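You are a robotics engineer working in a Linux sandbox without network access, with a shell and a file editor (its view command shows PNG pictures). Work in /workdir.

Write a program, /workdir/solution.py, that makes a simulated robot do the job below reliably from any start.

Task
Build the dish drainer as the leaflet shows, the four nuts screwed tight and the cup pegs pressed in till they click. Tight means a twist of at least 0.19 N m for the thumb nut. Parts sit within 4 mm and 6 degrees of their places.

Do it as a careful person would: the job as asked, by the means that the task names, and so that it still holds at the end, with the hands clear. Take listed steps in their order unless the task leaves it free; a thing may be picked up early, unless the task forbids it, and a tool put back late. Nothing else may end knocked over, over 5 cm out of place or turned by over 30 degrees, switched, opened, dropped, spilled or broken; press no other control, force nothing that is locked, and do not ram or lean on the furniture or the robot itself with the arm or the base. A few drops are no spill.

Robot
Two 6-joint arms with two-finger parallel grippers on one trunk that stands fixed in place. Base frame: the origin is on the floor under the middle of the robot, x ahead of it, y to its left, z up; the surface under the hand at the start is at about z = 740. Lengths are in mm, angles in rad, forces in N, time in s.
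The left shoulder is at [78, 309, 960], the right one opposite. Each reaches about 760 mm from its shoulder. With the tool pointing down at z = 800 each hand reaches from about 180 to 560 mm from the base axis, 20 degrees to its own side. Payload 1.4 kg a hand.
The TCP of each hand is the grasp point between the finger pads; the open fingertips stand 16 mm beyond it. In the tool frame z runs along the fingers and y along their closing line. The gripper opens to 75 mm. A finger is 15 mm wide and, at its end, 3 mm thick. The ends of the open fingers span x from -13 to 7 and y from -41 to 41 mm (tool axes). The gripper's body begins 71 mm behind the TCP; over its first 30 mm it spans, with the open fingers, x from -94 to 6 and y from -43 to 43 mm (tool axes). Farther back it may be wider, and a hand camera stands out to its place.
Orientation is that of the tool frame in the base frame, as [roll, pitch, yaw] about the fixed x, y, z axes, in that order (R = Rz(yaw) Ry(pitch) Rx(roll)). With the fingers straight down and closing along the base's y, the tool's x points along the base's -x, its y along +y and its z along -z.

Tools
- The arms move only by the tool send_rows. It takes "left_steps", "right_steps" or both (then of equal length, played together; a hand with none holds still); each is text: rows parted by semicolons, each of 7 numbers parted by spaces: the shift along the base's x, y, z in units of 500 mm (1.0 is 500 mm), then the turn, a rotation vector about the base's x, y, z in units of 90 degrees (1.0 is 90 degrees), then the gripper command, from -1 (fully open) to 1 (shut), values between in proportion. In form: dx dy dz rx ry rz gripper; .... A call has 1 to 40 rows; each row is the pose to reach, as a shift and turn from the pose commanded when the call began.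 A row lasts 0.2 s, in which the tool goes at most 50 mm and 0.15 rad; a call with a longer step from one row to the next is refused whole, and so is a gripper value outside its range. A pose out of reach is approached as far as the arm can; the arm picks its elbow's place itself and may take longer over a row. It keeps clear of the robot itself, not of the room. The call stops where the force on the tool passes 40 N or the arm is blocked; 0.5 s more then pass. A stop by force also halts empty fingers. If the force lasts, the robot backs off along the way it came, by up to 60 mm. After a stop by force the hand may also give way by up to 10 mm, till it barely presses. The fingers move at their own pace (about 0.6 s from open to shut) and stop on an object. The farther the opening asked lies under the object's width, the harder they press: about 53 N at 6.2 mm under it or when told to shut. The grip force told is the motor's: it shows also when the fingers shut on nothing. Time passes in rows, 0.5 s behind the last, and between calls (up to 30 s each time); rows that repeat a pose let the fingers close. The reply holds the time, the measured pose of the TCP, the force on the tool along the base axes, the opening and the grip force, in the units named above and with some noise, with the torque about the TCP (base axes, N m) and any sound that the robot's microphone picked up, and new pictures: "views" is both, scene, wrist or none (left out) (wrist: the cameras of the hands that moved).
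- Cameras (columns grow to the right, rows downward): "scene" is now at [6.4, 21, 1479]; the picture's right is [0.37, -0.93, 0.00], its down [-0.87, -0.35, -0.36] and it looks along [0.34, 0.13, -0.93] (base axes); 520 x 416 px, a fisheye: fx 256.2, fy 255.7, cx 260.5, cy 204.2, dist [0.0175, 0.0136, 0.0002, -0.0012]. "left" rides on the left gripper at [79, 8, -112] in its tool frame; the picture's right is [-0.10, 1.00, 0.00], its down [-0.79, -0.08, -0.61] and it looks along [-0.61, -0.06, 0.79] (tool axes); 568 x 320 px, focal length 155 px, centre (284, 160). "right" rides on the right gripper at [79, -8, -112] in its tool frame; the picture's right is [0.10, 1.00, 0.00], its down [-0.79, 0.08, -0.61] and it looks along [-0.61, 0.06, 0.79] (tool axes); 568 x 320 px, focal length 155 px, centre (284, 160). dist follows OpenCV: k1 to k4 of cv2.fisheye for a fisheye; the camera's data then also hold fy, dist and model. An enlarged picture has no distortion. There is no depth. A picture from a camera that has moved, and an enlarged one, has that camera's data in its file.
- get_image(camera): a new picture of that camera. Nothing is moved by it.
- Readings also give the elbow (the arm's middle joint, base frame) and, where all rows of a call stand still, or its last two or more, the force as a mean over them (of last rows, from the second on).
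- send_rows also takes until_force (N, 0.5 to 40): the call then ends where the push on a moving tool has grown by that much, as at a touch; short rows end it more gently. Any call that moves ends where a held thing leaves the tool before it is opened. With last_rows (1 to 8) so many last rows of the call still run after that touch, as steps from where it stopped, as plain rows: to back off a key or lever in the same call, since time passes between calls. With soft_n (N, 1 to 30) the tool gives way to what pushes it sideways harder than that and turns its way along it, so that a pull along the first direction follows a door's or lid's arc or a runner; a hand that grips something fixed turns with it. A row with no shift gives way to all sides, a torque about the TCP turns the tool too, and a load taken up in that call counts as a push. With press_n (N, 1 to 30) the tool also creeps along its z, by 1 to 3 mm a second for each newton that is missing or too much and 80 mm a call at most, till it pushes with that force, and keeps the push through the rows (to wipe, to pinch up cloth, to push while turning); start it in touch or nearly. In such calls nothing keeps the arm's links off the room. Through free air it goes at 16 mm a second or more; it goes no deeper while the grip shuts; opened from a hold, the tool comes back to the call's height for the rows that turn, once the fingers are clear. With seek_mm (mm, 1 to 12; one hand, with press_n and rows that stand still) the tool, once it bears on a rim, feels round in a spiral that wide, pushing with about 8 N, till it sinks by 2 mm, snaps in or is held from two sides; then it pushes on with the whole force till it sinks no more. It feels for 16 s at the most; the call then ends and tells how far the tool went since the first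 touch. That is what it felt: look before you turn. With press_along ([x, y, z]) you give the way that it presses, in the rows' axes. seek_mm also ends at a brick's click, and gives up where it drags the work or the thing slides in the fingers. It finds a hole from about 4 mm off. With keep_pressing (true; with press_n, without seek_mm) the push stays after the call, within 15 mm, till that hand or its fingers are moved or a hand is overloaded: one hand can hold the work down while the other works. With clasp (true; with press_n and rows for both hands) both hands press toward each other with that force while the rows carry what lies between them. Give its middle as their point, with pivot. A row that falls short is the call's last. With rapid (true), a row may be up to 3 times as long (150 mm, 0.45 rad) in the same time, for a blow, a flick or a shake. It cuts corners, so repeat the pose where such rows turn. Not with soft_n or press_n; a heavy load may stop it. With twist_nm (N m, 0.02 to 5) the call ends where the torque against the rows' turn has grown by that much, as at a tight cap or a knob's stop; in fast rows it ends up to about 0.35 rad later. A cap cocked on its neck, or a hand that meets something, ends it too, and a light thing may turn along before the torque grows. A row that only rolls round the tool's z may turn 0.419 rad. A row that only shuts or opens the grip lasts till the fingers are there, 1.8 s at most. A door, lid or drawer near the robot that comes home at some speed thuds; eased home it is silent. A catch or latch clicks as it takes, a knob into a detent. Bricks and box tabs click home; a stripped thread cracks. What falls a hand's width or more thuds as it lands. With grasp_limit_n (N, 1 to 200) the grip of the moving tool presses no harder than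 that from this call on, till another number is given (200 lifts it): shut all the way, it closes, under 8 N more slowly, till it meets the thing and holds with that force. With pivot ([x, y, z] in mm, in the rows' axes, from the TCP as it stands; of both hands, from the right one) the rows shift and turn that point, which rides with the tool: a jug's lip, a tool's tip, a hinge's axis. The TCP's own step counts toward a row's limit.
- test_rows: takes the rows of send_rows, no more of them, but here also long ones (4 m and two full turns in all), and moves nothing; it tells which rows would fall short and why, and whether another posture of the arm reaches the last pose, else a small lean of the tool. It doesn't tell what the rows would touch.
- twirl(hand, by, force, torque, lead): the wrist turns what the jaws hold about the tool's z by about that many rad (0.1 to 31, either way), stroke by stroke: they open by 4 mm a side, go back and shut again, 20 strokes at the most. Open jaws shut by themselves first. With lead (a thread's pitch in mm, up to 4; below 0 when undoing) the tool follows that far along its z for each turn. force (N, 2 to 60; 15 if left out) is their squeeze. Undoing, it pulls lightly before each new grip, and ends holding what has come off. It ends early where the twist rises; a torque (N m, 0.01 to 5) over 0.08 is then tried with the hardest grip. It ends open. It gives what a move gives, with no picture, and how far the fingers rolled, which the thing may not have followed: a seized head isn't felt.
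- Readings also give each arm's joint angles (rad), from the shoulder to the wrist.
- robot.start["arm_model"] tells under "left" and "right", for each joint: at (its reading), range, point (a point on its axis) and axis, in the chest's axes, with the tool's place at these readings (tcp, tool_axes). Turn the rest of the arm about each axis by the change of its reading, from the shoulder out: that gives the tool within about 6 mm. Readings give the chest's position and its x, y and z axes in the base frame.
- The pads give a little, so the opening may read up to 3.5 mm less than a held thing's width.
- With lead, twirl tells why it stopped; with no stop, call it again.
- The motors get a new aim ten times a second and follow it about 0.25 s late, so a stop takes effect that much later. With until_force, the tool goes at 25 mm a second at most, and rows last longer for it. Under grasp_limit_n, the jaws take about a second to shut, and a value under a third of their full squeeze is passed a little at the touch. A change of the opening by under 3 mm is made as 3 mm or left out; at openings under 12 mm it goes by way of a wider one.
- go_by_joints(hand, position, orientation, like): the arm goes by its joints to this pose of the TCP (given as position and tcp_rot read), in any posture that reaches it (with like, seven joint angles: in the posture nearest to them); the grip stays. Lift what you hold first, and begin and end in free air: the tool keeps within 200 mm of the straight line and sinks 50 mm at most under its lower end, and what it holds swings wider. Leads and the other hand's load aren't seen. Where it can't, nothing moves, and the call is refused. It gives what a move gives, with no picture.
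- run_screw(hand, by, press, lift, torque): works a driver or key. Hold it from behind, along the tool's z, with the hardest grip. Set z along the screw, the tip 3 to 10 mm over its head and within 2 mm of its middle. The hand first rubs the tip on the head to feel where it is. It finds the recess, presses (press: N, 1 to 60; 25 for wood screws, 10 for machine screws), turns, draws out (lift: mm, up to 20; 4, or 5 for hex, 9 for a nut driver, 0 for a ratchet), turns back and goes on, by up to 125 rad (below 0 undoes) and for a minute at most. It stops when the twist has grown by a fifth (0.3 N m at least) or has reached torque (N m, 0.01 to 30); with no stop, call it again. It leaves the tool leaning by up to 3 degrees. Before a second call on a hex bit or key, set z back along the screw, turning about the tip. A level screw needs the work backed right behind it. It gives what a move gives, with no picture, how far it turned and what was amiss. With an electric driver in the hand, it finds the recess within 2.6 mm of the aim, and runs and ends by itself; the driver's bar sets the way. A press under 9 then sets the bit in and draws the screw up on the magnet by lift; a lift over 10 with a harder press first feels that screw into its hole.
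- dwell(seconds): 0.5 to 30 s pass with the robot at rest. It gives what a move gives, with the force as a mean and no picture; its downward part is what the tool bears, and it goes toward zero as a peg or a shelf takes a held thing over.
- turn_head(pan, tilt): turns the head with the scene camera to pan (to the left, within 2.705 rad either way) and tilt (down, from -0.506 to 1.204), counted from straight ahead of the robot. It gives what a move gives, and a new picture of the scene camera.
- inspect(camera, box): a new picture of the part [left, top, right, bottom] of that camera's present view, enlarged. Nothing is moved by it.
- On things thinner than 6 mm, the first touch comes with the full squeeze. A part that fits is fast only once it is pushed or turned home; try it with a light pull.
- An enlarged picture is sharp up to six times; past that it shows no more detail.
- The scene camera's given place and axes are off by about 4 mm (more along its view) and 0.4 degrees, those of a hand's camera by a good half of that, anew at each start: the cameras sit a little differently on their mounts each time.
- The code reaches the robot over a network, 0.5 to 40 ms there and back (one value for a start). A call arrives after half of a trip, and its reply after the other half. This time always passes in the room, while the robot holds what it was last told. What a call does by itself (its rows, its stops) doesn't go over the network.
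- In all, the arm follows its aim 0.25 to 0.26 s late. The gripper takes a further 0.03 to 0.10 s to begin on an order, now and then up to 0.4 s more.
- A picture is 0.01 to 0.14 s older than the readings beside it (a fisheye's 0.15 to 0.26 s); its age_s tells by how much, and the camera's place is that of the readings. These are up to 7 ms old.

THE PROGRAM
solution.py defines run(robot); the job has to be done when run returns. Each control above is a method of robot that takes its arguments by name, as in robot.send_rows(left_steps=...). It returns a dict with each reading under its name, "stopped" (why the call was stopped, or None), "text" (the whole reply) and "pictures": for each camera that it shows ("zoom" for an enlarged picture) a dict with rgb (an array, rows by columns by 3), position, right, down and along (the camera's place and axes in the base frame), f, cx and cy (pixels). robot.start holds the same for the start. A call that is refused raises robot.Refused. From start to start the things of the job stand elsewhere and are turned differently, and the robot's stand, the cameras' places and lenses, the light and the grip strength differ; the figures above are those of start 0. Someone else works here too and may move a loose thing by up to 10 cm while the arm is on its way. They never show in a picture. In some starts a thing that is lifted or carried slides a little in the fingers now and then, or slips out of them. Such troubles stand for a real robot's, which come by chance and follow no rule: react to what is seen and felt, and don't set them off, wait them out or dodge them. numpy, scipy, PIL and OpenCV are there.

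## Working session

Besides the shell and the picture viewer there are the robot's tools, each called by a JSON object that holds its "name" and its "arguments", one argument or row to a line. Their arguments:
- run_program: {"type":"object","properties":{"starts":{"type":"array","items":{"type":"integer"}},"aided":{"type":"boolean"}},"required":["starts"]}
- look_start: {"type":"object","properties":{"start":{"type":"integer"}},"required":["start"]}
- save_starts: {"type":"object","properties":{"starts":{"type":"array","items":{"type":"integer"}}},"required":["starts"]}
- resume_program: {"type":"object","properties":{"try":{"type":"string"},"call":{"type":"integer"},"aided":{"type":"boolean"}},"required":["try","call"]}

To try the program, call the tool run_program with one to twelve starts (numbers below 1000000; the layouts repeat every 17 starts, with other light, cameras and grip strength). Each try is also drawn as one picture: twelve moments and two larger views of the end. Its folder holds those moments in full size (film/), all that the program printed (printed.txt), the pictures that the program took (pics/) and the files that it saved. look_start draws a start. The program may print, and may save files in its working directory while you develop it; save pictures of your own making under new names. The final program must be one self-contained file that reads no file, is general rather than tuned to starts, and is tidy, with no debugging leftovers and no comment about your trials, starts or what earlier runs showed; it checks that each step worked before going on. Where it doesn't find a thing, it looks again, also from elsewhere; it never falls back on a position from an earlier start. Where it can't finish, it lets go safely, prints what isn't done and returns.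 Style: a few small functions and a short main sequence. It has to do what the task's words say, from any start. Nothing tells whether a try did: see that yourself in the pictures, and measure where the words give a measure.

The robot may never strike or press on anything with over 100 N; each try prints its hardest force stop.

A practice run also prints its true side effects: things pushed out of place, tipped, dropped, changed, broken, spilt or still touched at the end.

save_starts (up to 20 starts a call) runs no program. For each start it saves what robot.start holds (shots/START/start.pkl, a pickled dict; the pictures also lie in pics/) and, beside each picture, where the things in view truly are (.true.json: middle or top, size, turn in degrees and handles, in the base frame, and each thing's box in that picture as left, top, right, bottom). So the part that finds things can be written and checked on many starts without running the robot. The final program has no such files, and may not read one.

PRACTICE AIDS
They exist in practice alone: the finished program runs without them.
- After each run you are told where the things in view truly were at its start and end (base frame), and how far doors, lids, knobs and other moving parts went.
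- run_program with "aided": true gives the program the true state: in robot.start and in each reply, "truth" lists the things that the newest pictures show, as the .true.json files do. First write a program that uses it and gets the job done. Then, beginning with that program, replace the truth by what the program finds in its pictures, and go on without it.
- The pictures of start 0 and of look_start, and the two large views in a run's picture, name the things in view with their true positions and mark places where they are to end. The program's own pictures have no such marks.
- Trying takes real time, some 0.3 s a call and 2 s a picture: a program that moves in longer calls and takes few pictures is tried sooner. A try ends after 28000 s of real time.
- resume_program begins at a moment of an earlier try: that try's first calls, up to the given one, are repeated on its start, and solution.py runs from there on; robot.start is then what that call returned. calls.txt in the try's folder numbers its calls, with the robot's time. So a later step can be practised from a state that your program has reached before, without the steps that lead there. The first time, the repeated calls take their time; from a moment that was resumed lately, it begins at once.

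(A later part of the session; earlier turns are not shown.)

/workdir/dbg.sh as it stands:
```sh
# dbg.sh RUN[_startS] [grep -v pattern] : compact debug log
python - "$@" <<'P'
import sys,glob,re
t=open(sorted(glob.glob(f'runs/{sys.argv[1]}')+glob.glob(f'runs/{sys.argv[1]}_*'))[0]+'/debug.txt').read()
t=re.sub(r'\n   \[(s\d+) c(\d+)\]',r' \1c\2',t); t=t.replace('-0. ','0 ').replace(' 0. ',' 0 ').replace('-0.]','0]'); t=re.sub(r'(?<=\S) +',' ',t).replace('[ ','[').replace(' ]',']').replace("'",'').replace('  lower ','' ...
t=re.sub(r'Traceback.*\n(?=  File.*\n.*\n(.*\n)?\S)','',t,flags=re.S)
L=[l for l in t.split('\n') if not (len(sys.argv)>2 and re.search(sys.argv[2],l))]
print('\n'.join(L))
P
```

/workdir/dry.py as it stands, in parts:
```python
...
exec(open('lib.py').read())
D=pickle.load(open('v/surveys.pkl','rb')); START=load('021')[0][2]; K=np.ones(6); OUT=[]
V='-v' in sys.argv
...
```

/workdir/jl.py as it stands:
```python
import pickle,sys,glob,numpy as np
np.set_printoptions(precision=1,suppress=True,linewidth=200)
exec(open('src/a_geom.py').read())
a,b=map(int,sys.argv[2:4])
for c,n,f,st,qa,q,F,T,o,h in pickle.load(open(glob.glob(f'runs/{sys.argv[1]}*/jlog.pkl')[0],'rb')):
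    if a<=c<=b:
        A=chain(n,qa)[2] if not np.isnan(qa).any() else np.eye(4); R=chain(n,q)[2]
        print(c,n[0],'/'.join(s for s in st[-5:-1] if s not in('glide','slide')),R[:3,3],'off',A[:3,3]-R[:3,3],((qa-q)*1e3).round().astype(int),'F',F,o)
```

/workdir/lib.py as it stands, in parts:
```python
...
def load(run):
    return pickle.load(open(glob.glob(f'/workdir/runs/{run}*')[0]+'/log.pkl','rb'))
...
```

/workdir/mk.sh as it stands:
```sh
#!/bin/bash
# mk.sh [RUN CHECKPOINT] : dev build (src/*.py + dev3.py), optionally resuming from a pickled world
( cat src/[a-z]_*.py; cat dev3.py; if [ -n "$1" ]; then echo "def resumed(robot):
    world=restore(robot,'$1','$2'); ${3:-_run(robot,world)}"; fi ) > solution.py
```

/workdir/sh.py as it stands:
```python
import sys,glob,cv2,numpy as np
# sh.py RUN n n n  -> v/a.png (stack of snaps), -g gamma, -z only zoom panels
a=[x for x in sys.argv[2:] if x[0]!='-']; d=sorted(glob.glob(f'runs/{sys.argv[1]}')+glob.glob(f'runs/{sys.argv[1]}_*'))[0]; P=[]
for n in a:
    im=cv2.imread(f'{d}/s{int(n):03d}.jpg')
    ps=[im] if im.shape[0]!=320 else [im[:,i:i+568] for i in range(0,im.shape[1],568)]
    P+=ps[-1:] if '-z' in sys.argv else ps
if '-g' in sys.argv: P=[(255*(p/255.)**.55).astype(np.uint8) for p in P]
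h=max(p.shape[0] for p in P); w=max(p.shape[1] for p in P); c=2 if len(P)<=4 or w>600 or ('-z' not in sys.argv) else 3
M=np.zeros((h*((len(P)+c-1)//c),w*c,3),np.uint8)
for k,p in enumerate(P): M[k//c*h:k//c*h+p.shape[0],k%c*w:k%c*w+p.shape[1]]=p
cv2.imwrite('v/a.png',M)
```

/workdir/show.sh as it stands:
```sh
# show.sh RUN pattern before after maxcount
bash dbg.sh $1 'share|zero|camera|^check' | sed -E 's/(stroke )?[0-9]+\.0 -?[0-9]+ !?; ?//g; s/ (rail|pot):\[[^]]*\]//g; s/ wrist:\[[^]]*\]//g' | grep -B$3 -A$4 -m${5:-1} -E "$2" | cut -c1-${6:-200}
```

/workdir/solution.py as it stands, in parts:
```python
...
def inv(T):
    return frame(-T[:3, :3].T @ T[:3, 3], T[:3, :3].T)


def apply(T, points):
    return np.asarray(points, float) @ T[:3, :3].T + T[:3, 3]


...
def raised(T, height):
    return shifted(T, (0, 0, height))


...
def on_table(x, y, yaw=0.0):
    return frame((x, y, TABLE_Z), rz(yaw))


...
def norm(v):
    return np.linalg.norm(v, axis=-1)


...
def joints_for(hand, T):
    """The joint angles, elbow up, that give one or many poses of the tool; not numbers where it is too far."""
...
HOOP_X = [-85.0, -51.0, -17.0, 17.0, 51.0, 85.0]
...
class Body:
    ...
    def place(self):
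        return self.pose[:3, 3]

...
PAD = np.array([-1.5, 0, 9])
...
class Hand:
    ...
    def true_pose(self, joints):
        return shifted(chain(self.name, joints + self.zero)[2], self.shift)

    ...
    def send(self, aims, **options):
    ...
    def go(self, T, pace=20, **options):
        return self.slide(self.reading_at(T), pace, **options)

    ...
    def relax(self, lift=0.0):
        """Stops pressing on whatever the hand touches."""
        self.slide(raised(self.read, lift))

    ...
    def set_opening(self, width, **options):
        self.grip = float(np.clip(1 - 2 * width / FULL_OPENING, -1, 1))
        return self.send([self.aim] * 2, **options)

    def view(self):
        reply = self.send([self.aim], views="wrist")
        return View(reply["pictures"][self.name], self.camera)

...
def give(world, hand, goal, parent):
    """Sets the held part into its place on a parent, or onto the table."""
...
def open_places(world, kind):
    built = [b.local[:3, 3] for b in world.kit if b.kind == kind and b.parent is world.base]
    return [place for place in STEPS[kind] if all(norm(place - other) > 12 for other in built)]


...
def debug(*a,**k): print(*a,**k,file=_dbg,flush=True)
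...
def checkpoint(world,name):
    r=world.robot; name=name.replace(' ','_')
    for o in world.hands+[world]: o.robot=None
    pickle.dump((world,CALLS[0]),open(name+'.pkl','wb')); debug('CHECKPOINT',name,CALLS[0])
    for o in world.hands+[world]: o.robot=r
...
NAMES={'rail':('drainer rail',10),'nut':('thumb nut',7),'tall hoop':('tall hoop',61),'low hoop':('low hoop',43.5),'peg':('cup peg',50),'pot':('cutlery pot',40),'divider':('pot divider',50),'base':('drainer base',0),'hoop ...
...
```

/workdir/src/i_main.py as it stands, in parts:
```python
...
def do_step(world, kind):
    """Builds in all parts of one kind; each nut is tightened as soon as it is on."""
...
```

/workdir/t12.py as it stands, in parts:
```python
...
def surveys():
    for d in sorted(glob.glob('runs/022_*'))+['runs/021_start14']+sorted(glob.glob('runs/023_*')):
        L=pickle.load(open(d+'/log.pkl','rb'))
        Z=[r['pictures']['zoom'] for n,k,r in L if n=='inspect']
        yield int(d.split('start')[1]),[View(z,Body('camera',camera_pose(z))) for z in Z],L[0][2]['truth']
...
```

```bash
cd /workdir && cat > exp33.py <<'E'
for k in ('nut','peg','pot','divider'): pass
COUNT=[0]
def truth_of(world,hand,part,tag):
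    SEEN.clear(); hand.view(); n,h=NAMES[part.kind]; c=apply(part.pose,(0,0,h))
    P=[t for t in SEEN if t['name']==n]; B=[t for t in SEEN if t['name']=='drainer base']
    if P and B:
        t=min(P,key=lambda t:norm(c-t['centre'])); p=apply(inv(on_table(*B[0]['centre'][:2],np.radians(B[0]['yaw']))),t['centre'])
        e=apply(inv(world.base.pose),apply(hand.pose,PAD)); x=min(HOOP_X,key=lambda x:abs(x-p[0]))
        a=apply(inv(world.base.pose),apply(hand.true_pose(joints_for(hand.name,hand.aim))@hand.play,PAD))
        debug('   H',tag,'tilt',t['tilt'],'dx %.1f'%(p[0]-x),'pad %.1f aim %.1f'%(e[0]-x,a[0]-x),'op',hand.opening,end=';')
_release=release
def release(world,hand,pose,parent):
    part=hand.held
    if 'hoop' not in part.kind or parent is not world.base: return _release(world,hand,pose,parent)
    COUNT[0]+=1; v=(COUNT[0]+int(abs(world.kit[2].place[0])//7))%2
    debug('REL',part.kind,'AB'[v],end=' '); truth_of(world,hand,part,'held')
    if v: hand.relax(-1)
    else: hand.send([raised(hand.aim, max(hand.read[2, 3] - hand.aim[2, 3] - 2, 0))])
    truth_of(world,hand,part,'eased')
    hand.held, part.parent, part.local = None, parent, pose
    hand.set_opening(hand.opening + (18 if v else 8)); truth_of(world,hand,part,'open')
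    hand.go(raised(hand.pose, 22), 10); truth_of(world,hand,part,'up'); debug()
def build(world):
    for hand in world.hands:
        if hand.held: give(world, hand, *hand.errand)
    for kind in ('rail','tall hoop','low hoop'):
        if open_places(world, kind):
            checkpoint(world, kind); do_step(world, kind)
E
./mk.sh && cat exp33.py >> solution.py; python -c "import ast;ast.parse(open('solution.py').read())"; python -m pyflakes solution.py 2>/dev/null | head
```

```text
(no output)
```

{"name": "run_program", "arguments": {
  "starts": [2,3,5,11,14,15],
  "aided": true
}}

```text
start 2: the program ran to its end; ended at 2284 s after 1564 calls; force stops 0; side effects: drainer hoop is still touched; picture: runs/050_start2/film.png
truly, at the start (base frame, mm): drainer base middle [552.0, 50.0, 761.0], turned -92.0 degrees; drainer rail middle [482.0, 238.0, 750.0], turned 0.0 degrees; drainer rail middle [561.0, 310.0, 750.0], turned 4.0 degrees; tall hoop middle [590.0, -221.0, 806.0], turned -2.0 degrees; tall hoop middle [548.0, -220.0, 806.0], turned -2.0 degrees; tall hoop middle [506.0, -219.0, 806.0], turned -2.0 degrees; low hoop middle [464.0, -217.0, 788.0], turned -2.0 degrees; low hoop middle [422.0, -216.0, 788.0], turned -2.0 degrees; low hoop middle [380.0, -215.0, 788.0], turned -2.0 degrees; cutlery pot middle [541.0, -378.0, 780.0], turned -54.0 degrees; pot divider middle [350.0, -358.0, 790.0], turned 76.0 degrees; thumb nut middle [416.0, 391.0, 747.0], turned -15.0 degrees; thumb nut middle [391.0, 126.0, 747.0], turned -94.0 degrees; thumb nut middle [333.0, -98.0, 747.0], turned 57.0 degrees; thumb nut middle [321.0, -275.0, 747.0], turned -46.0 degrees; cup peg middle [488.0, 409.0, 795.0], turned -97.0 degrees
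truly, at the end (base frame, mm): drainer base middle [393.0, 6.0, 761.0], turned -94.0 degrees; drainer rail middle [471.0, 1.0, 759.0], turned -94.0 degrees; drainer rail middle [391.0, 7.0, 759.0], turned -94.0 degrees; tall hoop middle [433.0, 24.0, 810.0], turned -94.0 degrees; tall hoop middle [435.0, 54.0, 810.0], turned -94.0 degrees; tall hoop middle [437.0, 88.0, 810.0], turned -94.0 degrees; low hoop middle [441.0, -217.0, 788.0], turned -2.0 degrees; low hoop middle [109.0, -544.0, 971.0], turned -167.0 degrees; low hoop middle [430.0, -11.0, 792.0], turned -94.0 degrees; cutlery pot middle [541.0, -378.0, 780.0], turned -54.0 degrees; pot divider middle [350.0, -358.0, 790.0], turned 76.0 degrees; thumb nut middle [416.0, 391.0, 747.0], turned -15.0 degrees; thumb nut middle [374.0, 320.0, 747.0], turned -94.0 degrees; thumb nut middle [443.0, -334.0, 747.0], turned -78.0 degrees; thumb nut middle [404.0, -316.0, 747.0], turned 164.0 degrees; cup peg middle [488.0, 409.0, 795.0], turned -97.0 degrees
Setback: the low hoop is not where it was
Setback: the low hoop does not go into its place
Setback: the low hoop does not go into its place
Setback: the low hoop does not go into its place
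Setback: the low hoop does not go into its place
Not done: nut not built in, nut not built in, nut not built in, nut not built in, low hoop not built in, low hoop not built in, low hoop not built in, peg not built in, peg not built in, peg not built in, pot not built in, divider not built in
real time 1899

start 3: the program ran to its end; ended at 1648 s after 1096 calls; force stops 0; side effects: none; picture: runs/050_start3/film.png
truly, at the start (base frame, mm): drainer base middle [547.0, -23.0, 761.0], turned 174.0 degrees; drainer rail middle [496.0, 196.0, 750.0], turned -3.0 degrees; drainer rail middle [453.0, 273.0, 750.0], turned 0.0 degrees; tall hoop middle [661.0, -277.0, 806.0], turned -6.0 degrees; tall hoop middle [619.0, -273.0, 806.0], turned -6.0 degrees; tall hoop middle [578.0, -268.0, 806.0], turned -6.0 degrees; low hoop middle [536.0, -264.0, 788.0], turned -6.0 degrees; low hoop middle [494.0, -260.0, 788.0], turned -6.0 degrees; low hoop middle [452.0, -256.0, 788.0], turned -6.0 degrees; cutlery pot middle [495.0, -388.0, 780.0], turned -101.0 degrees; pot divider middle [356.0, -291.0, 790.0], turned 177.0 degrees; thumb nut middle [335.0, -54.0, 747.0], turned -177.0 degrees; thumb nut middle [374.0, 144.0, 747.0], turned 166.0 degrees; thumb nut middle [317.0, 204.0, 747.0], turned -15.0 degrees; thumb nut middle [344.0, -157.0, 747.0], turned -153.0 degrees; cup peg middle [456.0, 337.0, 795.0], turned -81.0 degrees
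truly, at the end (base frame, mm): drainer base middle [389.0, -31.0, 759.0], turned -179.0 degrees; drainer rail middle [391.0, -109.0, 757.0], turned 1.0 degrees; drainer rail middle [389.0, -29.0, 757.0], turned 1.0 degrees; tall hoop middle [432.0, -67.0, 827.0], turned 1.0 degrees; tall hoop middle [444.0, -67.0, 809.0], turned 1.0 degrees; tall hoop middle [471.0, -67.0, 809.0], turned 1.0 degrees; low hoop middle [413.0, -261.0, 788.0], turned -7.0 degrees; low hoop middle [371.0, -255.0, 788.0], turned -7.0 degrees; low hoop middle [330.0, -250.0, 788.0], turned -7.0 degrees; cutlery pot middle [495.0, -388.0, 780.0], turned -101.0 degrees; pot divider middle [346.0, -364.0, 790.0], turned 177.0 degrees; thumb nut middle [406.0, -363.0, 747.0], turned 63.0 degrees; thumb nut middle [374.0, 144.0, 747.0], turned 166.0 degrees; thumb nut middle [317.0, 204.0, 747.0], turned -15.0 degrees; thumb nut middle [447.0, 171.0, 747.0], turned -64.0 degrees; cup peg middle [456.0, 337.0, 795.0], turned -81.0 degrees
Setback: the tall hoop is not where it was
Setback: the tall hoop is not where it was
Setback: no hand can bring a tall hoop to its place
Setback: no hand can bring a tall hoop to its place
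Setback: the tall hoop is not where it was
Not done: nut not built in, nut not built in, nut not built in, nut not built in, tall hoop not built in, low hoop not built in, low hoop not built in, low hoop not built in, peg not built in, peg not built in, peg not built in, pot not built in, divider not built in
real time 835

start 5: the program ran to its end; ended at 838 s after 641 calls; force stops 0; side effects: none; picture: runs/050_start5/film.png
truly, at the start (base frame, mm): drainer base middle [529.0, 60.0, 761.0], turned -89.0 degrees; drainer rail middle [492.0, 257.0, 750.0], turned -1.0 degrees; drainer rail middle [665.0, 315.0, 750.0], turned 173.0 degrees; tall hoop middle [585.0, -195.0, 806.0], turned 0.0 degrees; tall hoop middle [543.0, -195.0, 806.0], turned 0.0 degrees; tall hoop middle [501.0, -195.0, 806.0], turned 0.0 degrees; low hoop middle [459.0, -195.0, 788.0], turned 0.0 degrees; low hoop middle [417.0, -195.0, 788.0], turned 0.0 degrees; low hoop middle [375.0, -195.0, 788.0], turned 0.0 degrees; cutlery pot middle [503.0, -333.0, 780.0], turned 152.0 degrees; pot divider middle [393.0, -315.0, 790.0], turned 2.0 degrees; thumb nut middle [321.0, 359.0, 747.0], turned 48.0 degrees; thumb nut middle [312.0, 275.0, 747.0], turned -56.0 degrees; thumb nut middle [433.0, 320.0, 747.0], turned 151.0 degrees; thumb nut middle [352.0, -38.0, 747.0], turned 136.0 degrees; cup peg middle [437.0, 437.0, 795.0], turned -93.0 degrees
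truly, at the end (base frame, mm): drainer base middle [382.0, 22.0, 761.0], turned -90.0 degrees; drainer rail middle [460.0, 22.0, 759.0], turned -91.0 degrees; drainer rail middle [380.0, 22.0, 759.0], turned 89.0 degrees; tall hoop middle [421.0, 42.0, 810.0], turned -90.0 degrees; tall hoop middle [421.0, 70.0, 810.0], turned -90.0 degrees; tall hoop middle [420.0, 104.0, 810.0], turned -90.0 degrees; low hoop middle [419.0, -65.0, 793.0], turned -91.0 degrees; low hoop middle [419.0, -30.0, 792.0], turned -90.0 degrees; low hoop middle [420.0, 5.0, 792.0], turned -90.0 degrees; cutlery pot middle [503.0, -333.0, 780.0], turned 152.0 degrees; pot divider middle [393.0, -315.0, 790.0], turned 2.0 degrees; thumb nut middle [321.0, 359.0, 747.0], turned 48.0 degrees; thumb nut middle [312.0, 275.0, 747.0], turned -56.0 degrees; thumb nut middle [433.0, 320.0, 747.0], turned 151.0 degrees; thumb nut middle [383.0, 343.0, 747.0], turned 136.0 degrees; cup peg middle [437.0, 437.0, 795.0], turned -93.0 degrees
Not done: nut not built in, nut not built in, nut not built in, nut not built in, peg not built in, peg not built in, peg not built in, pot not built in, divider not built in
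real time 474

start 11: the program ran to its end; ended at 774 s after 573 calls; force stops 0; side effects: drainer hoop is still touched; picture: runs/050_start11/film.png
truly, at the start (base frame, mm): drainer base middle [464.0, -30.0, 761.0], turned -89.0 degrees; drainer rail middle [439.0, 164.0, 750.0], turned 0.0 degrees; drainer rail middle [417.0, 234.0, 750.0], turned -1.0 degrees; tall hoop middle [633.0, -316.0, 806.0], turned 0.0 degrees; tall hoop middle [591.0, -316.0, 806.0], turned 0.0 degrees; tall hoop middle [549.0, -316.0, 806.0], turned 0.0 degrees; low hoop middle [507.0, -316.0, 788.0], turned 0.0 degrees; low hoop middle [465.0, -316.0, 788.0], turned 0.0 degrees; low hoop middle [423.0, -316.0, 788.0], turned 0.0 degrees; cutlery pot middle [634.0, -116.0, 780.0], turned -95.0 degrees; pot divider middle [342.0, -283.0, 790.0], turned -38.0 degrees; thumb nut middle [315.0, -124.0, 747.0], turned 85.0 degrees; thumb nut middle [268.0, -232.0, 747.0], turned -150.0 degrees; thumb nut middle [283.0, 50.0, 747.0], turned -124.0 degrees; thumb nut middle [377.0, -410.0, 747.0], turned 116.0 degrees; cup peg middle [432.0, 360.0, 795.0], turned -115.0 degrees
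truly, at the end (base frame, mm): drainer base middle [338.0, -24.0, 761.0], turned -90.0 degrees; drainer rail middle [336.0, -24.0, 759.0], turned -90.0 degrees; drainer rail middle [416.0, -24.0, 759.0], turned -90.0 degrees; tall hoop middle [578.0, -261.0, 806.0], turned 0.0 degrees; tall hoop middle [113.0, -541.0, 943.0], turned -168.0 degrees; tall hoop middle [377.0, 58.0, 810.0], turned -90.0 degrees; low hoop middle [453.0, -261.0, 788.0], turned 0.0 degrees; low hoop middle [412.0, -261.0, 788.0], turned 0.0 degrees; low hoop middle [370.0, -261.0, 788.0], turned 0.0 degrees; cutlery pot middle [634.0, -116.0, 780.0], turned -95.0 degrees; pot divider middle [303.0, -268.0, 790.0], turned -37.0 degrees; thumb nut middle [323.0, -368.0, 747.0], turned -39.0 degrees; thumb nut middle [268.0, -232.0, 747.0], turned -150.0 degrees; thumb nut middle [322.0, 307.0, 747.0], turned -124.0 degrees; thumb nut middle [377.0, -410.0, 747.0], turned 116.0 degrees; cup peg middle [432.0, 360.0, 795.0], turned -115.0 degrees
Setback: the tall hoop or its place is not to be seen
Setback: the tall hoop or its place is not to be seen
Setback: the tall hoop or its place is not to be seen
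Setback: the tall hoop or its place is not to be seen
Setback: the tall hoop or its place is not to be seen
Not done: nut not built in, nut not built in, nut not built in, nut not built in, tall hoop not built in, tall hoop not built in, low hoop not built in, low hoop not built in, low hoop not built in, peg not built in, peg not built in, peg not built in, pot not built in, divider not built in
real time 449

start 14: the program ran to its end; ended at 1265 s after 937 calls; force stops 0; side effects: none; picture: runs/050_start14/film.png
truly, at the start (base frame, mm): drainer base middle [575.0, -52.0, 761.0], turned -88.0 degrees; drainer rail middle [504.0, 158.0, 750.0], turned 2.0 degrees; drainer rail middle [543.0, 215.0, 750.0], turned 4.0 degrees; tall hoop middle [581.0, -304.0, 806.0], turned -3.0 degrees; tall hoop middle [539.0, -302.0, 806.0], turned -3.0 degrees; tall hoop middle [497.0, -300.0, 806.0], turned -3.0 degrees; low hoop middle [455.0, -299.0, 788.0], turned -3.0 degrees; low hoop middle [413.0, -297.0, 788.0], turned -3.0 degrees; low hoop middle [371.0, -295.0, 788.0], turned -3.0 degrees; cutlery pot middle [681.0, -292.0, 780.0], turned 131.0 degrees; pot divider middle [771.0, -394.0, 790.0], turned -58.0 degrees; thumb nut middle [733.0, 93.0, 747.0], turned 83.0 degrees; thumb nut middle [419.0, 30.0, 747.0], turned -83.0 degrees; thumb nut middle [408.0, 86.0, 747.0], turned 119.0 degrees; thumb nut middle [362.0, -4.0, 747.0], turned -81.0 degrees; cup peg middle [391.0, 292.0, 795.0], turned -73.0 degrees
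truly, at the end (base frame, mm): drainer base middle [430.0, -30.0, 761.0], turned -87.0 degrees; drainer rail middle [508.0, -26.0, 759.0], turned -87.0 degrees; drainer rail middle [428.0, -30.0, 759.0], turned -87.0 degrees; tall hoop middle [464.0, 23.0, 810.0], turned -87.0 degrees; tall hoop middle [466.0, -8.0, 810.0], turned -87.0 degrees; tall hoop middle [463.0, 57.0, 810.0], turned -87.0 degrees; low hoop middle [472.0, -114.0, 793.0], turned -87.0 degrees; low hoop middle [471.0, -77.0, 793.0], turned -87.0 degrees; low hoop middle [469.0, -47.0, 793.0], turned -87.0 degrees; cutlery pot middle [681.0, -292.0, 780.0], turned 131.0 degrees; pot divider middle [771.0, -394.0, 790.0], turned -58.0 degrees; thumb nut middle [733.0, 93.0, 747.0], turned 83.0 degrees; thumb nut middle [601.0, 265.0, 747.0], turned -65.0 degrees; thumb nut middle [582.0, 304.0, 747.0], turned 15.0 degrees; thumb nut middle [542.0, 267.0, 747.0], turned 175.0 degrees; cup peg middle [391.0, 292.0, 795.0], turned -73.0 degrees
Setback: the nut is not where it was
Setback: the tall hoop is not where it was
Not done: nut not built in, nut not built in, nut not built in, nut not built in, peg not built in, peg not built in, peg not built in, pot not built in, divider not built in
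real time 696

start 15: the program ran to its end; ended at 1687 s after 1039 calls; force stops 0; side effects: drainer hoop is still touched; picture: runs/050_start15/film.png
truly, at the start (base frame, mm): drainer base middle [538.0, 5.0, 761.0], turned -179.0 degrees; drainer rail middle [486.0, 238.0, 750.0], turned 9.0 degrees; drainer rail middle [442.0, 306.0, 750.0], turned -3.0 degrees; tall hoop middle [585.0, -195.0, 806.0], turned 0.0 degrees; tall hoop middle [543.0, -195.0, 806.0], turned 0.0 degrees; tall hoop middle [501.0, -195.0, 806.0], turned 0.0 degrees; low hoop middle [459.0, -195.0, 788.0], turned 0.0 degrees; low hoop middle [417.0, -195.0, 788.0], turned 0.0 degrees; low hoop middle [375.0, -195.0, 788.0], turned 0.0 degrees; cutlery pot middle [654.0, -157.0, 780.0], turned -20.0 degrees; pot divider middle [629.0, -312.0, 790.0], turned 21.0 degrees; thumb nut middle [406.0, 171.0, 747.0], turned 0.0 degrees; thumb nut middle [333.0, -26.0, 747.0], turned -53.0 degrees; thumb nut middle [330.0, 27.0, 747.0], turned 137.0 degrees; thumb nut middle [400.0, -363.0, 747.0], turned 114.0 degrees; cup peg middle [479.0, 379.0, 795.0], turned -70.0 degrees
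truly, at the end (base frame, mm): drainer base middle [327.0, -29.0, 758.0], turned -180.0 degrees; drainer rail middle [328.0, -107.0, 757.0], turned 1.0 degrees; drainer rail middle [328.0, -27.0, 757.0], turned 1.0 degrees; tall hoop middle [585.0, -195.0, 806.0], turned 0.0 degrees; tall hoop middle [105.0, -516.0, 967.0], turned -167.0 degrees; tall hoop middle [415.0, -66.0, 809.0], turned 0.0 degrees; low hoop middle [459.0, -195.0, 788.0], turned 0.0 degrees; low hoop middle [417.0, -195.0, 788.0], turned 0.0 degrees; low hoop middle [375.0, -195.0, 788.0], turned 0.0 degrees; cutlery pot middle [654.0, -157.0, 780.0], turned -20.0 degrees; pot divider middle [629.0, -312.0, 790.0], turned 21.0 degrees; thumb nut middle [406.0, 171.0, 747.0], turned 0.0 degrees; thumb nut middle [464.0, -313.0, 747.0], turned -53.0 degrees; thumb nut middle [370.0, 382.0, 747.0], turned -180.0 degrees; thumb nut middle [400.0, -363.0, 747.0], turned 114.0 degrees; cup peg middle [479.0, 379.0, 795.0], turned -70.0 degrees
Setback: the tall hoop is not where it was
Setback: the tall hoop is not where it was
Setback: the tall hoop does not go into its place
Setback: the tall hoop does not go into its place
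Setback: the right hand finds no free way to [403. -55. 901.]
Not done: nut not built in, nut not built in, nut not built in, nut not built in, tall hoop not built in, tall hoop not built in, tall hoop not built in, low hoop not built in, low hoop not built in, low hoop not built in, peg not built in, peg not built in, peg not built in, pot not built in, divider not built in
real time 1120
```

```bash
cd /workdir && grep -h -A6 '^REL' runs/050_*/debug.txt | grep -E '^REL' | sed 's/   H //g; s/tilt /t/g' | cut -c1-230
```

```text
REL tall hoop A held t0 dx 0.0 pad -0.7 aim -0.4 op 11.0;eased t0 dx 0.0 pad -0.7 aim -0.4 op 11.0;open t2 dx 2.0 pad -0.2 aim -0.4 op 19.1;up t2 dx 2.0 pad -0.8 aim -0.2 op 19.1;
REL tall hoop A held t0 dx 0.8 pad -0.0 aim -0.2 op 11.2;eased t0 dx 0.8 pad -0.0 aim -0.2 op 11.2;open t2 dx -1.2 pad -0.0 aim -0.2 op 19.1;up t2 dx 1.9 pad -0.8 aim -0.0 op 19.1;
REL tall hoop B held t1 dx -0.1 pad 0.8 aim 0.9 op 11.2;eased t1 dx -0.1 pad 0.8 aim 0.8 op 11.2;open t4 dx 3.0 pad 0.8 aim 0.8 op 29.4;up t4 dx 3.0 pad 0.4 aim 0.8 op 29.4;
REL tall hoop A held t1 dx -0.0 pad 0.3 aim 2.4 op 11.2;eased t1 dx -0.0 pad 0.5 aim 2.4 op 11.2;open t1 dx -2.1 pad 0.9 aim 2.4 op 19.1;up t1 dx -2.1 pad 0.1 aim 0.9 op 19.1;
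REL tall hoop B held t0 dx -0.1 pad 0.3 aim -0.4 op 11.2;eased t0 dx -0.1 pad 0.2 aim 0.3 op 11.2;open t0 dx -0.1 pad -0.1 aim 0.3 op 29.0;up t0 dx -0.1 pad -0.1 aim -0.1 op 29.0;
REL low hoop A held t0 dx 0.0 pad 0.3 aim -0.1 op 10.9;eased t0 dx 0.0 pad -0.1 aim -0.1 op 10.9;open t2 dx 1.0 pad -0.1 aim -0.1 op 19.1;up t2 dx 1.0 pad -0.1 aim -0.1 op 19.1;
REL low hoop B held t0 dx 0.1 pad -0.2 aim 0.3 op 10.9;eased t0 dx 0.1 pad -0.3 aim -0.2 op 10.9;open t2 dx -1.9 pad -0.4 aim -0.2 op 29.0;up t2 dx -1.9 pad -0.9 aim -0.4 op 29.0;
REL low hoop A held t0 dx 0.1 pad 0.6 aim 0.1 op 10.9;eased t0 dx 0.1 pad 0.2 aim 0.1 op 10.9;open t1 dx 1.1 pad 0.2 aim 0.1 op 19.1;up t1 dx 1.1 pad -0.4 aim 0.2 op 19.1;
REL tall hoop B held t0 dx 1.3 pad 0.3 aim 0.6 op 11.1;eased t0 dx 1.3 pad 0.3 aim 0.3 op 11.1;open t4 dx -2.7 pad 0.5 aim 0.3 op 29.2;up t4 dx -2.7 pad 0.5 aim 0.5 op 29.2;
REL tall hoop A held t0 dx 0.2 pad 0.1 aim -1.1 op 11.2;eased t0 dx 0.2 pad 0.0 aim -1.1 op 11.2;open t2 dx -0.9 pad 0.0 aim -1.1 op 19.0;up t0 dx 1.1 pad 0.3 aim 0.0 op 19.0;
REL tall hoop B held t1 dx 0.2 pad 0.4 aim -0.1 op 11.2;eased t1 dx 0.2 pad 0.4 aim 0.4 op 11.2;open t0 dx 0.2 pad 0.5 aim 0.4 op 29.2;up t0 dx 0.2 pad 0.1 aim 0.5 op 29.2;
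REL tall hoop A held t0 dx 0.3 pad 0.2 aim -0.9 op 11.2;eased t0 dx 0.3 pad -0.3 aim -0.9 op 11.2;open t2 dx 2.4 pad 0.5 aim -0.9 op 19.0;up t2 dx -1.6 pad 0.6 aim 0.5 op 19.0;
REL low hoop B held t0 dx -0.6 pad -0.3 aim -1.0 op 10.9;eased t0 dx -0.6 pad -0.2 aim -0.3 op 10.9;open t4 dx 2.4 pad -0.2 aim -0.3 op 28.9;up t4 dx 2.4 pad 0.1 aim -0.2 op 28.9;
REL tall hoop B held t0 dx -0.1 pad -0.4 aim -0.7 op 11.2;eased t0 dx -0.1 pad -0.7 aim -0.4 op 11.2;open t1 dx 0.9 pad -0.7 aim -0.4 op 29.0;up t1 dx 0.9 pad -1.0 aim -0.7 op 29.0;
REL tall hoop A held t1 dx 1.0 pad 0.7 aim 0.2 op 11.2;eased t1 dx 1.0 pad 0.2 aim 0.2 op 11.2;open t1 dx 1.0 pad 0.5 aim 0.2 op 19.1;up t1 dx 1.0 pad 0.1 aim 0.5 op 19.1;
REL tall hoop B held t0 dx 0.3 pad -0.1 aim -0.8 op 11.2;eased t0 dx 0.3 pad -0.2 aim -0.1 op 11.2;open t4 dx 3.3 pad -0.1 aim -0.1 op 29.0;up t4 dx 3.3 pad -0.3 aim -0.1 op 29.0;
REL tall hoop B held t1 dx 0.0 pad 0.1 aim -0.6 op 11.1;eased t1 dx 0.0 pad 0.3 aim 0.1 op 11.1;open t2 dx 1.0 pad 1.2 aim 0.1 op 29.2;up t2 dx 1.0 pad 2.1 aim 1.2 op 29.2;
REL tall hoop A held t0 dx 0.0 pad 0.5 aim -0.6 op 11.1;eased t0 dx 0.0 pad 0.5 aim -0.6 op 11.1;open t2 dx 2.0 pad 0.4 aim -0.6 op 19.1;up t2 dx 2.0 pad 0.2 aim 0.4 op 19.1;
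REL tall hoop B held t0 dx 0.0 pad 0.4 aim -0.3 op 11.1;eased t0 dx 0.0 pad 0.5 aim 0.4 op 11.1;open t4 dx 3.0 pad 0.6 aim 0.4 op 29.2;up t4 dx 3.0 pad 0.2 aim 0.6 op 29.2;
REL low hoop A held t0 dx 0.0 pad -0.0 aim -0.5 op 10.9;eased t0 dx 0.0 pad -0.2 aim -0.5 op 10.9;open t3 dx 2.0 pad -0.2 aim -0.5 op 18.9;up t0 dx 0.0 pad -1.4 aim -0.2 op 18.9;
REL low hoop B held t0 dx 1.0 pad 0.7 aim 0.3 op 10.9;eased t0 dx 1.0 pad 0.8 aim 0.7 op 10.9;open t0 dx 1.0 pad 1.1 aim 0.7 op 29.0;up t0 dx 1.0 pad 1.3 aim 1.1 op 29.0;
REL low hoop A held t0 dx 0.0 pad 0.4 aim -0.0 op 10.9;eased t0 dx 0.0 pad 0.3 aim -0.0 op 10.9;open t3 dx 2.0 pad 0.1 aim -0.0 op 18.9;up t3 dx 2.0 pad 0.6 aim 0.1 op 18.9;
```

View /workdir/runs/050_start15/film.png

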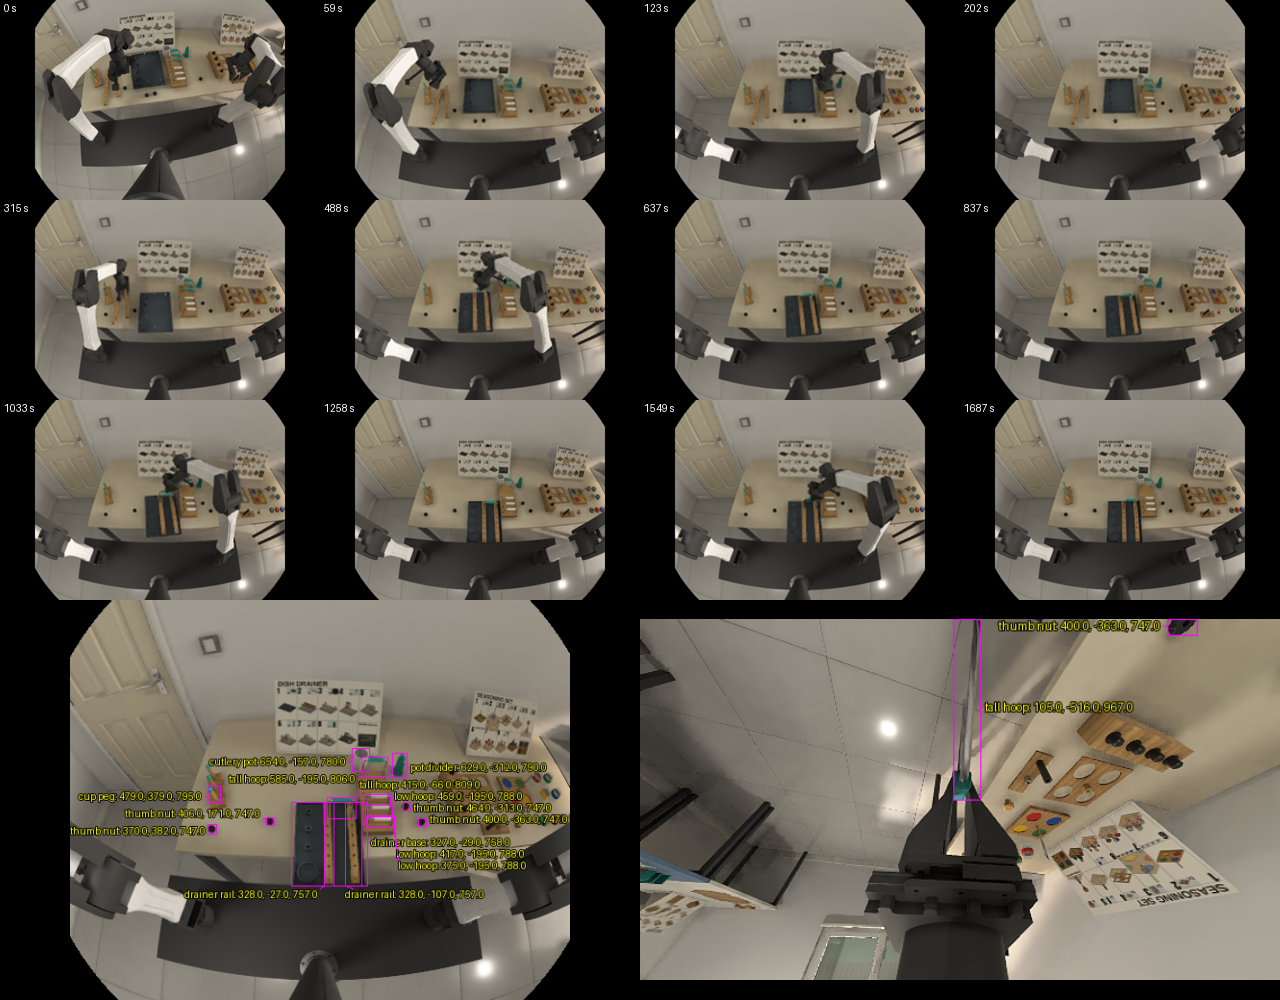

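```bash
cd /workdir && bash show.sh 050_start11 SETBACK 22 3 1 190
```

```text
  TRUE low hoop stand [-2.6 -0.5 0.5] tilt 0 
  look {low hoop: 0.79, hoop holder: 0.91} hoop holder:[-0.3 -0.7 0 0 0 -2.4] low hoop:[0 -0.1 0 0 2.1 -2.9] s42c409
  TRUE low hoop stand [-2.8 -1.3 0.5] tilt 0 
  there low hoop [0.3 0.8 1.2] [-0.3 0.1 -0.8 2.7 0.5 -3.3]
  pulled hoop holder [7.2 -1.1 2.] 11.0 [-41.9 44.4 1.2]
  look {hoop holder: 0.42} hoop holder:[2.3 -1.5 0 0 0 10.5] s43c424
CHECKPOINT tall_hoop2 424
plan tall hoop 0.8502706499513215 right [531.5 -257.6 745.] [-51. 38. 8.8]
  look {tall hoop: 0.71, hoop holder: 0.86} hoop holder:[2.2 -3.1 0 0 0 -10.4] tall hoop:[0.1 -0.2 -0.1 3.7 4.2 0.1] s44c429
  TRUE tall hoop stand [-4. -0.7 -0.1] tilt 0 
  look {tall hoop: 0.71, hoop holder: 0.89} hoop holder:[0.6 -0.3 0 0 0 0] tall hoop:[-0.1 0 -0.1 0.4 -0.8 -0.3] s45c435
  TRUE tall hoop stand [-3.5 -1. -0.2] tilt 0 
  there tall hoop [-6.5 -0.5 -1.3] [-0.1 -1.3 -0.9 0.6 4.5 -5.]
  lifted tall hoop 10.8 [-4.5 -0.6 -1.7] 0.1
  look {tall hoop: 0.74, base: 0.94, rail: 0.95} pinch:[0.6 0.1 0 -3.1 0 2.] base:[-0.7 -0.2 0 0 0 2.4] s46c449
  TRUE tall hoop held [-4.4 -0.4 11.6] tilt 1 rel [-0.2 -2. 11.6]
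  miss [2.8 4.8 5.8 13. -0.2 1.]
  look {tall hoop: 0.77, base: 0.93, rail: 0.96} pinch:[0.4 0.1 0 -3.2 0 0.6] base:[-0.1 -0.2 0 0 0 0.4] s47c453
  TRUE tall hoop held [-3.3 0 12.5] tilt 1 rel [-0.5 -0.7 12.5]
  miss [1.8 5.1 5.7 13.2 -5.6 6.5]
  look {tall hoop: 0.27, base: 0.89, rail: 0.93} pinch:[-0.8 -0.4 0.2 3.5 0 -9.9] base:[-0.2 -0.2 0 0 0 0.5] s48c457
  TRUE tall hoop held [-1.6 3.2 11.5] tilt 3 rel [-3.6 1.3 11.5]
SETBACK the tall hoop or its place is not to be seen [<lambda>, build, do_step, add_part, carry, give, insert, line_up, g, sight] 457
find hoop holder 0.37 [475.6 -260.3 740.] s49c470
  look {tall hoop: 0.36, base: 0.92, rail: 0.95} pinch:[-1.2 -0.4 0.2 10.9 0 -13.2] base:[0 0.1 0 0 0 -1.6] s50c475
  TRUE tall hoop held [-0.5 3.2 11.8] tilt 4 rel [-3.7 2.2 11.8]
```

```bash
cd /workdir && cat > /tmp/e.py <<'E'
exec(open('lib.py').read())
D=pickle.load(open('v/surveys.pkl','rb')); ims=[]
for L in (0,3,9,15,14,2):
    P,H,rgb,C,f,c=D[L]; im=rgb.copy()
    for x in range(200,400,50): im[int((1000-x)/2),::4]=(255,0,0)
    im=im[280:,100:650]; cv2.putText(im,str(L),(3,14),0,.5,(255,255,0)); ims.append(im)
cv2.imwrite('v/a.png',np.vstack([np.hstack(ims[i:i+2]) for i in (0,2,4)])[...,::-1])
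E
python /tmp/e.py
```

```text
(no output)
```

View /workdir/v/a.png

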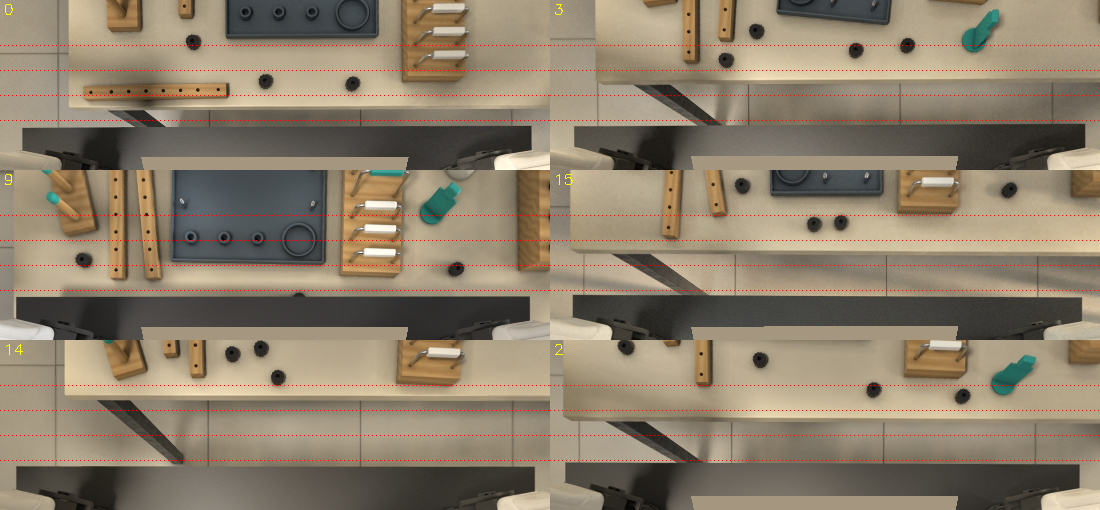

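```bash
cd /workdir && python sh.py 050_start11 45 46 48; python jl.py 050_start11 436 447 | cut -c1-200; for s in 3 15; do grep -E "TRUE (base|rail stand)" runs/050_start$s/debug.txt | cut -c1-90; done
```

```text
436 r come_down/settle [ 540.4 -261.9  871.6] off [ 0.3 -0.8 -1.4] [-3 -1  7 -8 -4  0] F [2.1 0.5 0.5] 25.0
437 r take/approach/come_down/settle [ 539.7 -263.4  868.4] off [1.3 0.  0.6] [-2  2 -6  0 -4  2] F [4.  0.7 1.1] 25.0
438 r take/approach/come_down/settle [ 542.2 -263.1  871.8] off [-0.4  0.2 -1.4] [-1 -1  6 -5 -6  2] F [-11.5  -0.9  -0.1] 25.0
439 r take/approach/come_down/settle [ 539.8 -263.4  867.4] off [0.8 0.8 1.7] [ 0 -4  0 -3 -4  4] F [6.2 0.1 0.2] 25.0
440 r take/approach/come_down/settle [ 542.  -262.8  871.1] off [-0.6  0.8  0.3] [ 0 -2  2  0 -4  5] F [-6.5 -0.5 -1.3] 25.0
441 r carry/take/close/set_opening [ 541.1 -262.1  870.5] off [0.3 0.1 0.9] [ 0  2 -7  5 -2  1] F [-1.2 -0.7  0.3] 11.6
442 r add_part/carry/take/close [ 541.1 -262.1  870.5] off [0.3 0.1 0.9] [ 0  2 -7  5 -2  1] F [-2.  -1.2  0.9] 11.6
443 r add_part/carry/take/set_opening [ 541.  -261.8  870.4] off [ 0.4 -0.2  1. ] [-1  2 -8  6 -2  0] F [-0.3  0.3 -0.1] 11.0
444 r take/go [ 541.8 -262.1  906.3] off [-1.1  0.3  0.1] [ 1 -7 12 -5  0  3] F [-4.5 -0.6 -1.7] 10.8
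445 r move/go [ 534.3 -262.5  925. ] off [-0.6 -0.2  1.3] [  0 -12  18 -10   0   1] F [ 0.6 -0.2 -2.5] 10.8
446 r travel/move/swing [412.2  25.2 925.4] off [-0.5 -0.2  0.3] [ 0 -4  6 -1 -1  5] F [-5.7 -5.5 -3.8] 10.8
447 r move/go [375.9  25.3 907.7] off [-4.  -0.  -1.9] [ 2  5 -1 12 -8  9] F [5.3 2.4 5.2] 10.8
  TRUE base stand [ -6.1  -7.1 -21. ] tilt 0 
  TRUE base stand [ -6.9  -7.3 -21. ] tilt 0 
  TRUE base stand [ -7.5  -5.4 -21. ] tilt 0 
  TRUE rail stand [-3.8 -3.  -0. ] tilt 0 
  TRUE rail stand [-4.4 -2.9 -0. ] tilt 0 
  TRUE rail stand [-6.2 -5.4 -0.1] tilt 0  rel [ 1.6  0.7 -0.1]
  TRUE rail stand [-3.5 -2.2  0. ] tilt 0 
  TRUE rail stand [-4.  -2.1  0. ] tilt 0 
  TRUE rail stand [-4.4 -5.3 -0.1] tilt 0  rel [ 0.7  0.3 -0.1]
  TRUE base stand [ -3.3  -6.2 -21. ] tilt 0 
  TRUE base stand [ -2.9  -6.7 -21. ] tilt 0 
  TRUE base stand [ -3.4  -6.9 -21. ] tilt 0 
  TRUE base stand [ -8.1  -7.1 -21. ] tilt 0 
  TRUE base stand [ -8.5  -7.3 -21. ] tilt 0 
  TRUE base stand [ -8.   -5.8 -21. ] tilt 0 
  TRUE base stand [ -5.3  -5.9 -21. ] tilt 0 
  TRUE base stand [ -4.2  -7.1 -21. ] tilt 0 
  TRUE base stand [ -5.4  -5.5 -21. ] tilt 0 
  TRUE base stand [ -5.7  -6.1 -21. ] tilt 0 
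  TRUE base stand [ -6.1  -5.6 -21. ] tilt 0 
  TRUE base stand [  0.8  -6.8 -21. ] tilt 0 
  TRUE base stand [ -4.2  -4.3 -21. ] tilt 0 
  TRUE base stand [ -3.7  -4.4 -21. ] tilt 0 
  TRUE base stand [ -4.7 -13.3 -21. ] tilt 1 
  TRUE base stand [ -7.1  -8.8 -21. ] tilt 1 
  TRUE base stand [ -6.6  -9.1 -21. ] tilt 1 
  TRUE base stand [ -4.2 -13.8 -19. ] tilt 1 
  TRUE base stand [ -7.9   2.5 -21. ] tilt 0 
  TRUE base stand [ -7.9   3.1 -21. ] tilt 0 
  TRUE base stand [ -9.5  -0.5 -21. ] tilt 0 
  TRUE rail stand [-7.7  4.9  0. ] tilt 0 
  TRUE rail stand [-7.5  5.5  0. ] tilt 0 
  TRUE rail stand [-9.7  3.2  0. ] tilt 0  rel [ 0.2 -0.4  0. ]
  TRUE rail stand [-7.9  5.3  0. ] tilt 0 
  TRUE rail stand [-8.4  5.5  0. ] tilt 0 
  TRUE rail stand [-8.1  4.5  0. ] tilt 0  rel [-0.2  0.1  0. ]
  TRUE base stand [ -7.3   8.5 -21. ] tilt 0 
  TRUE base stand [ -6.9  11.4 -21. ] tilt 0 
  TRUE base stand [ -2.9   4.7 -19. ] tilt 1 
```

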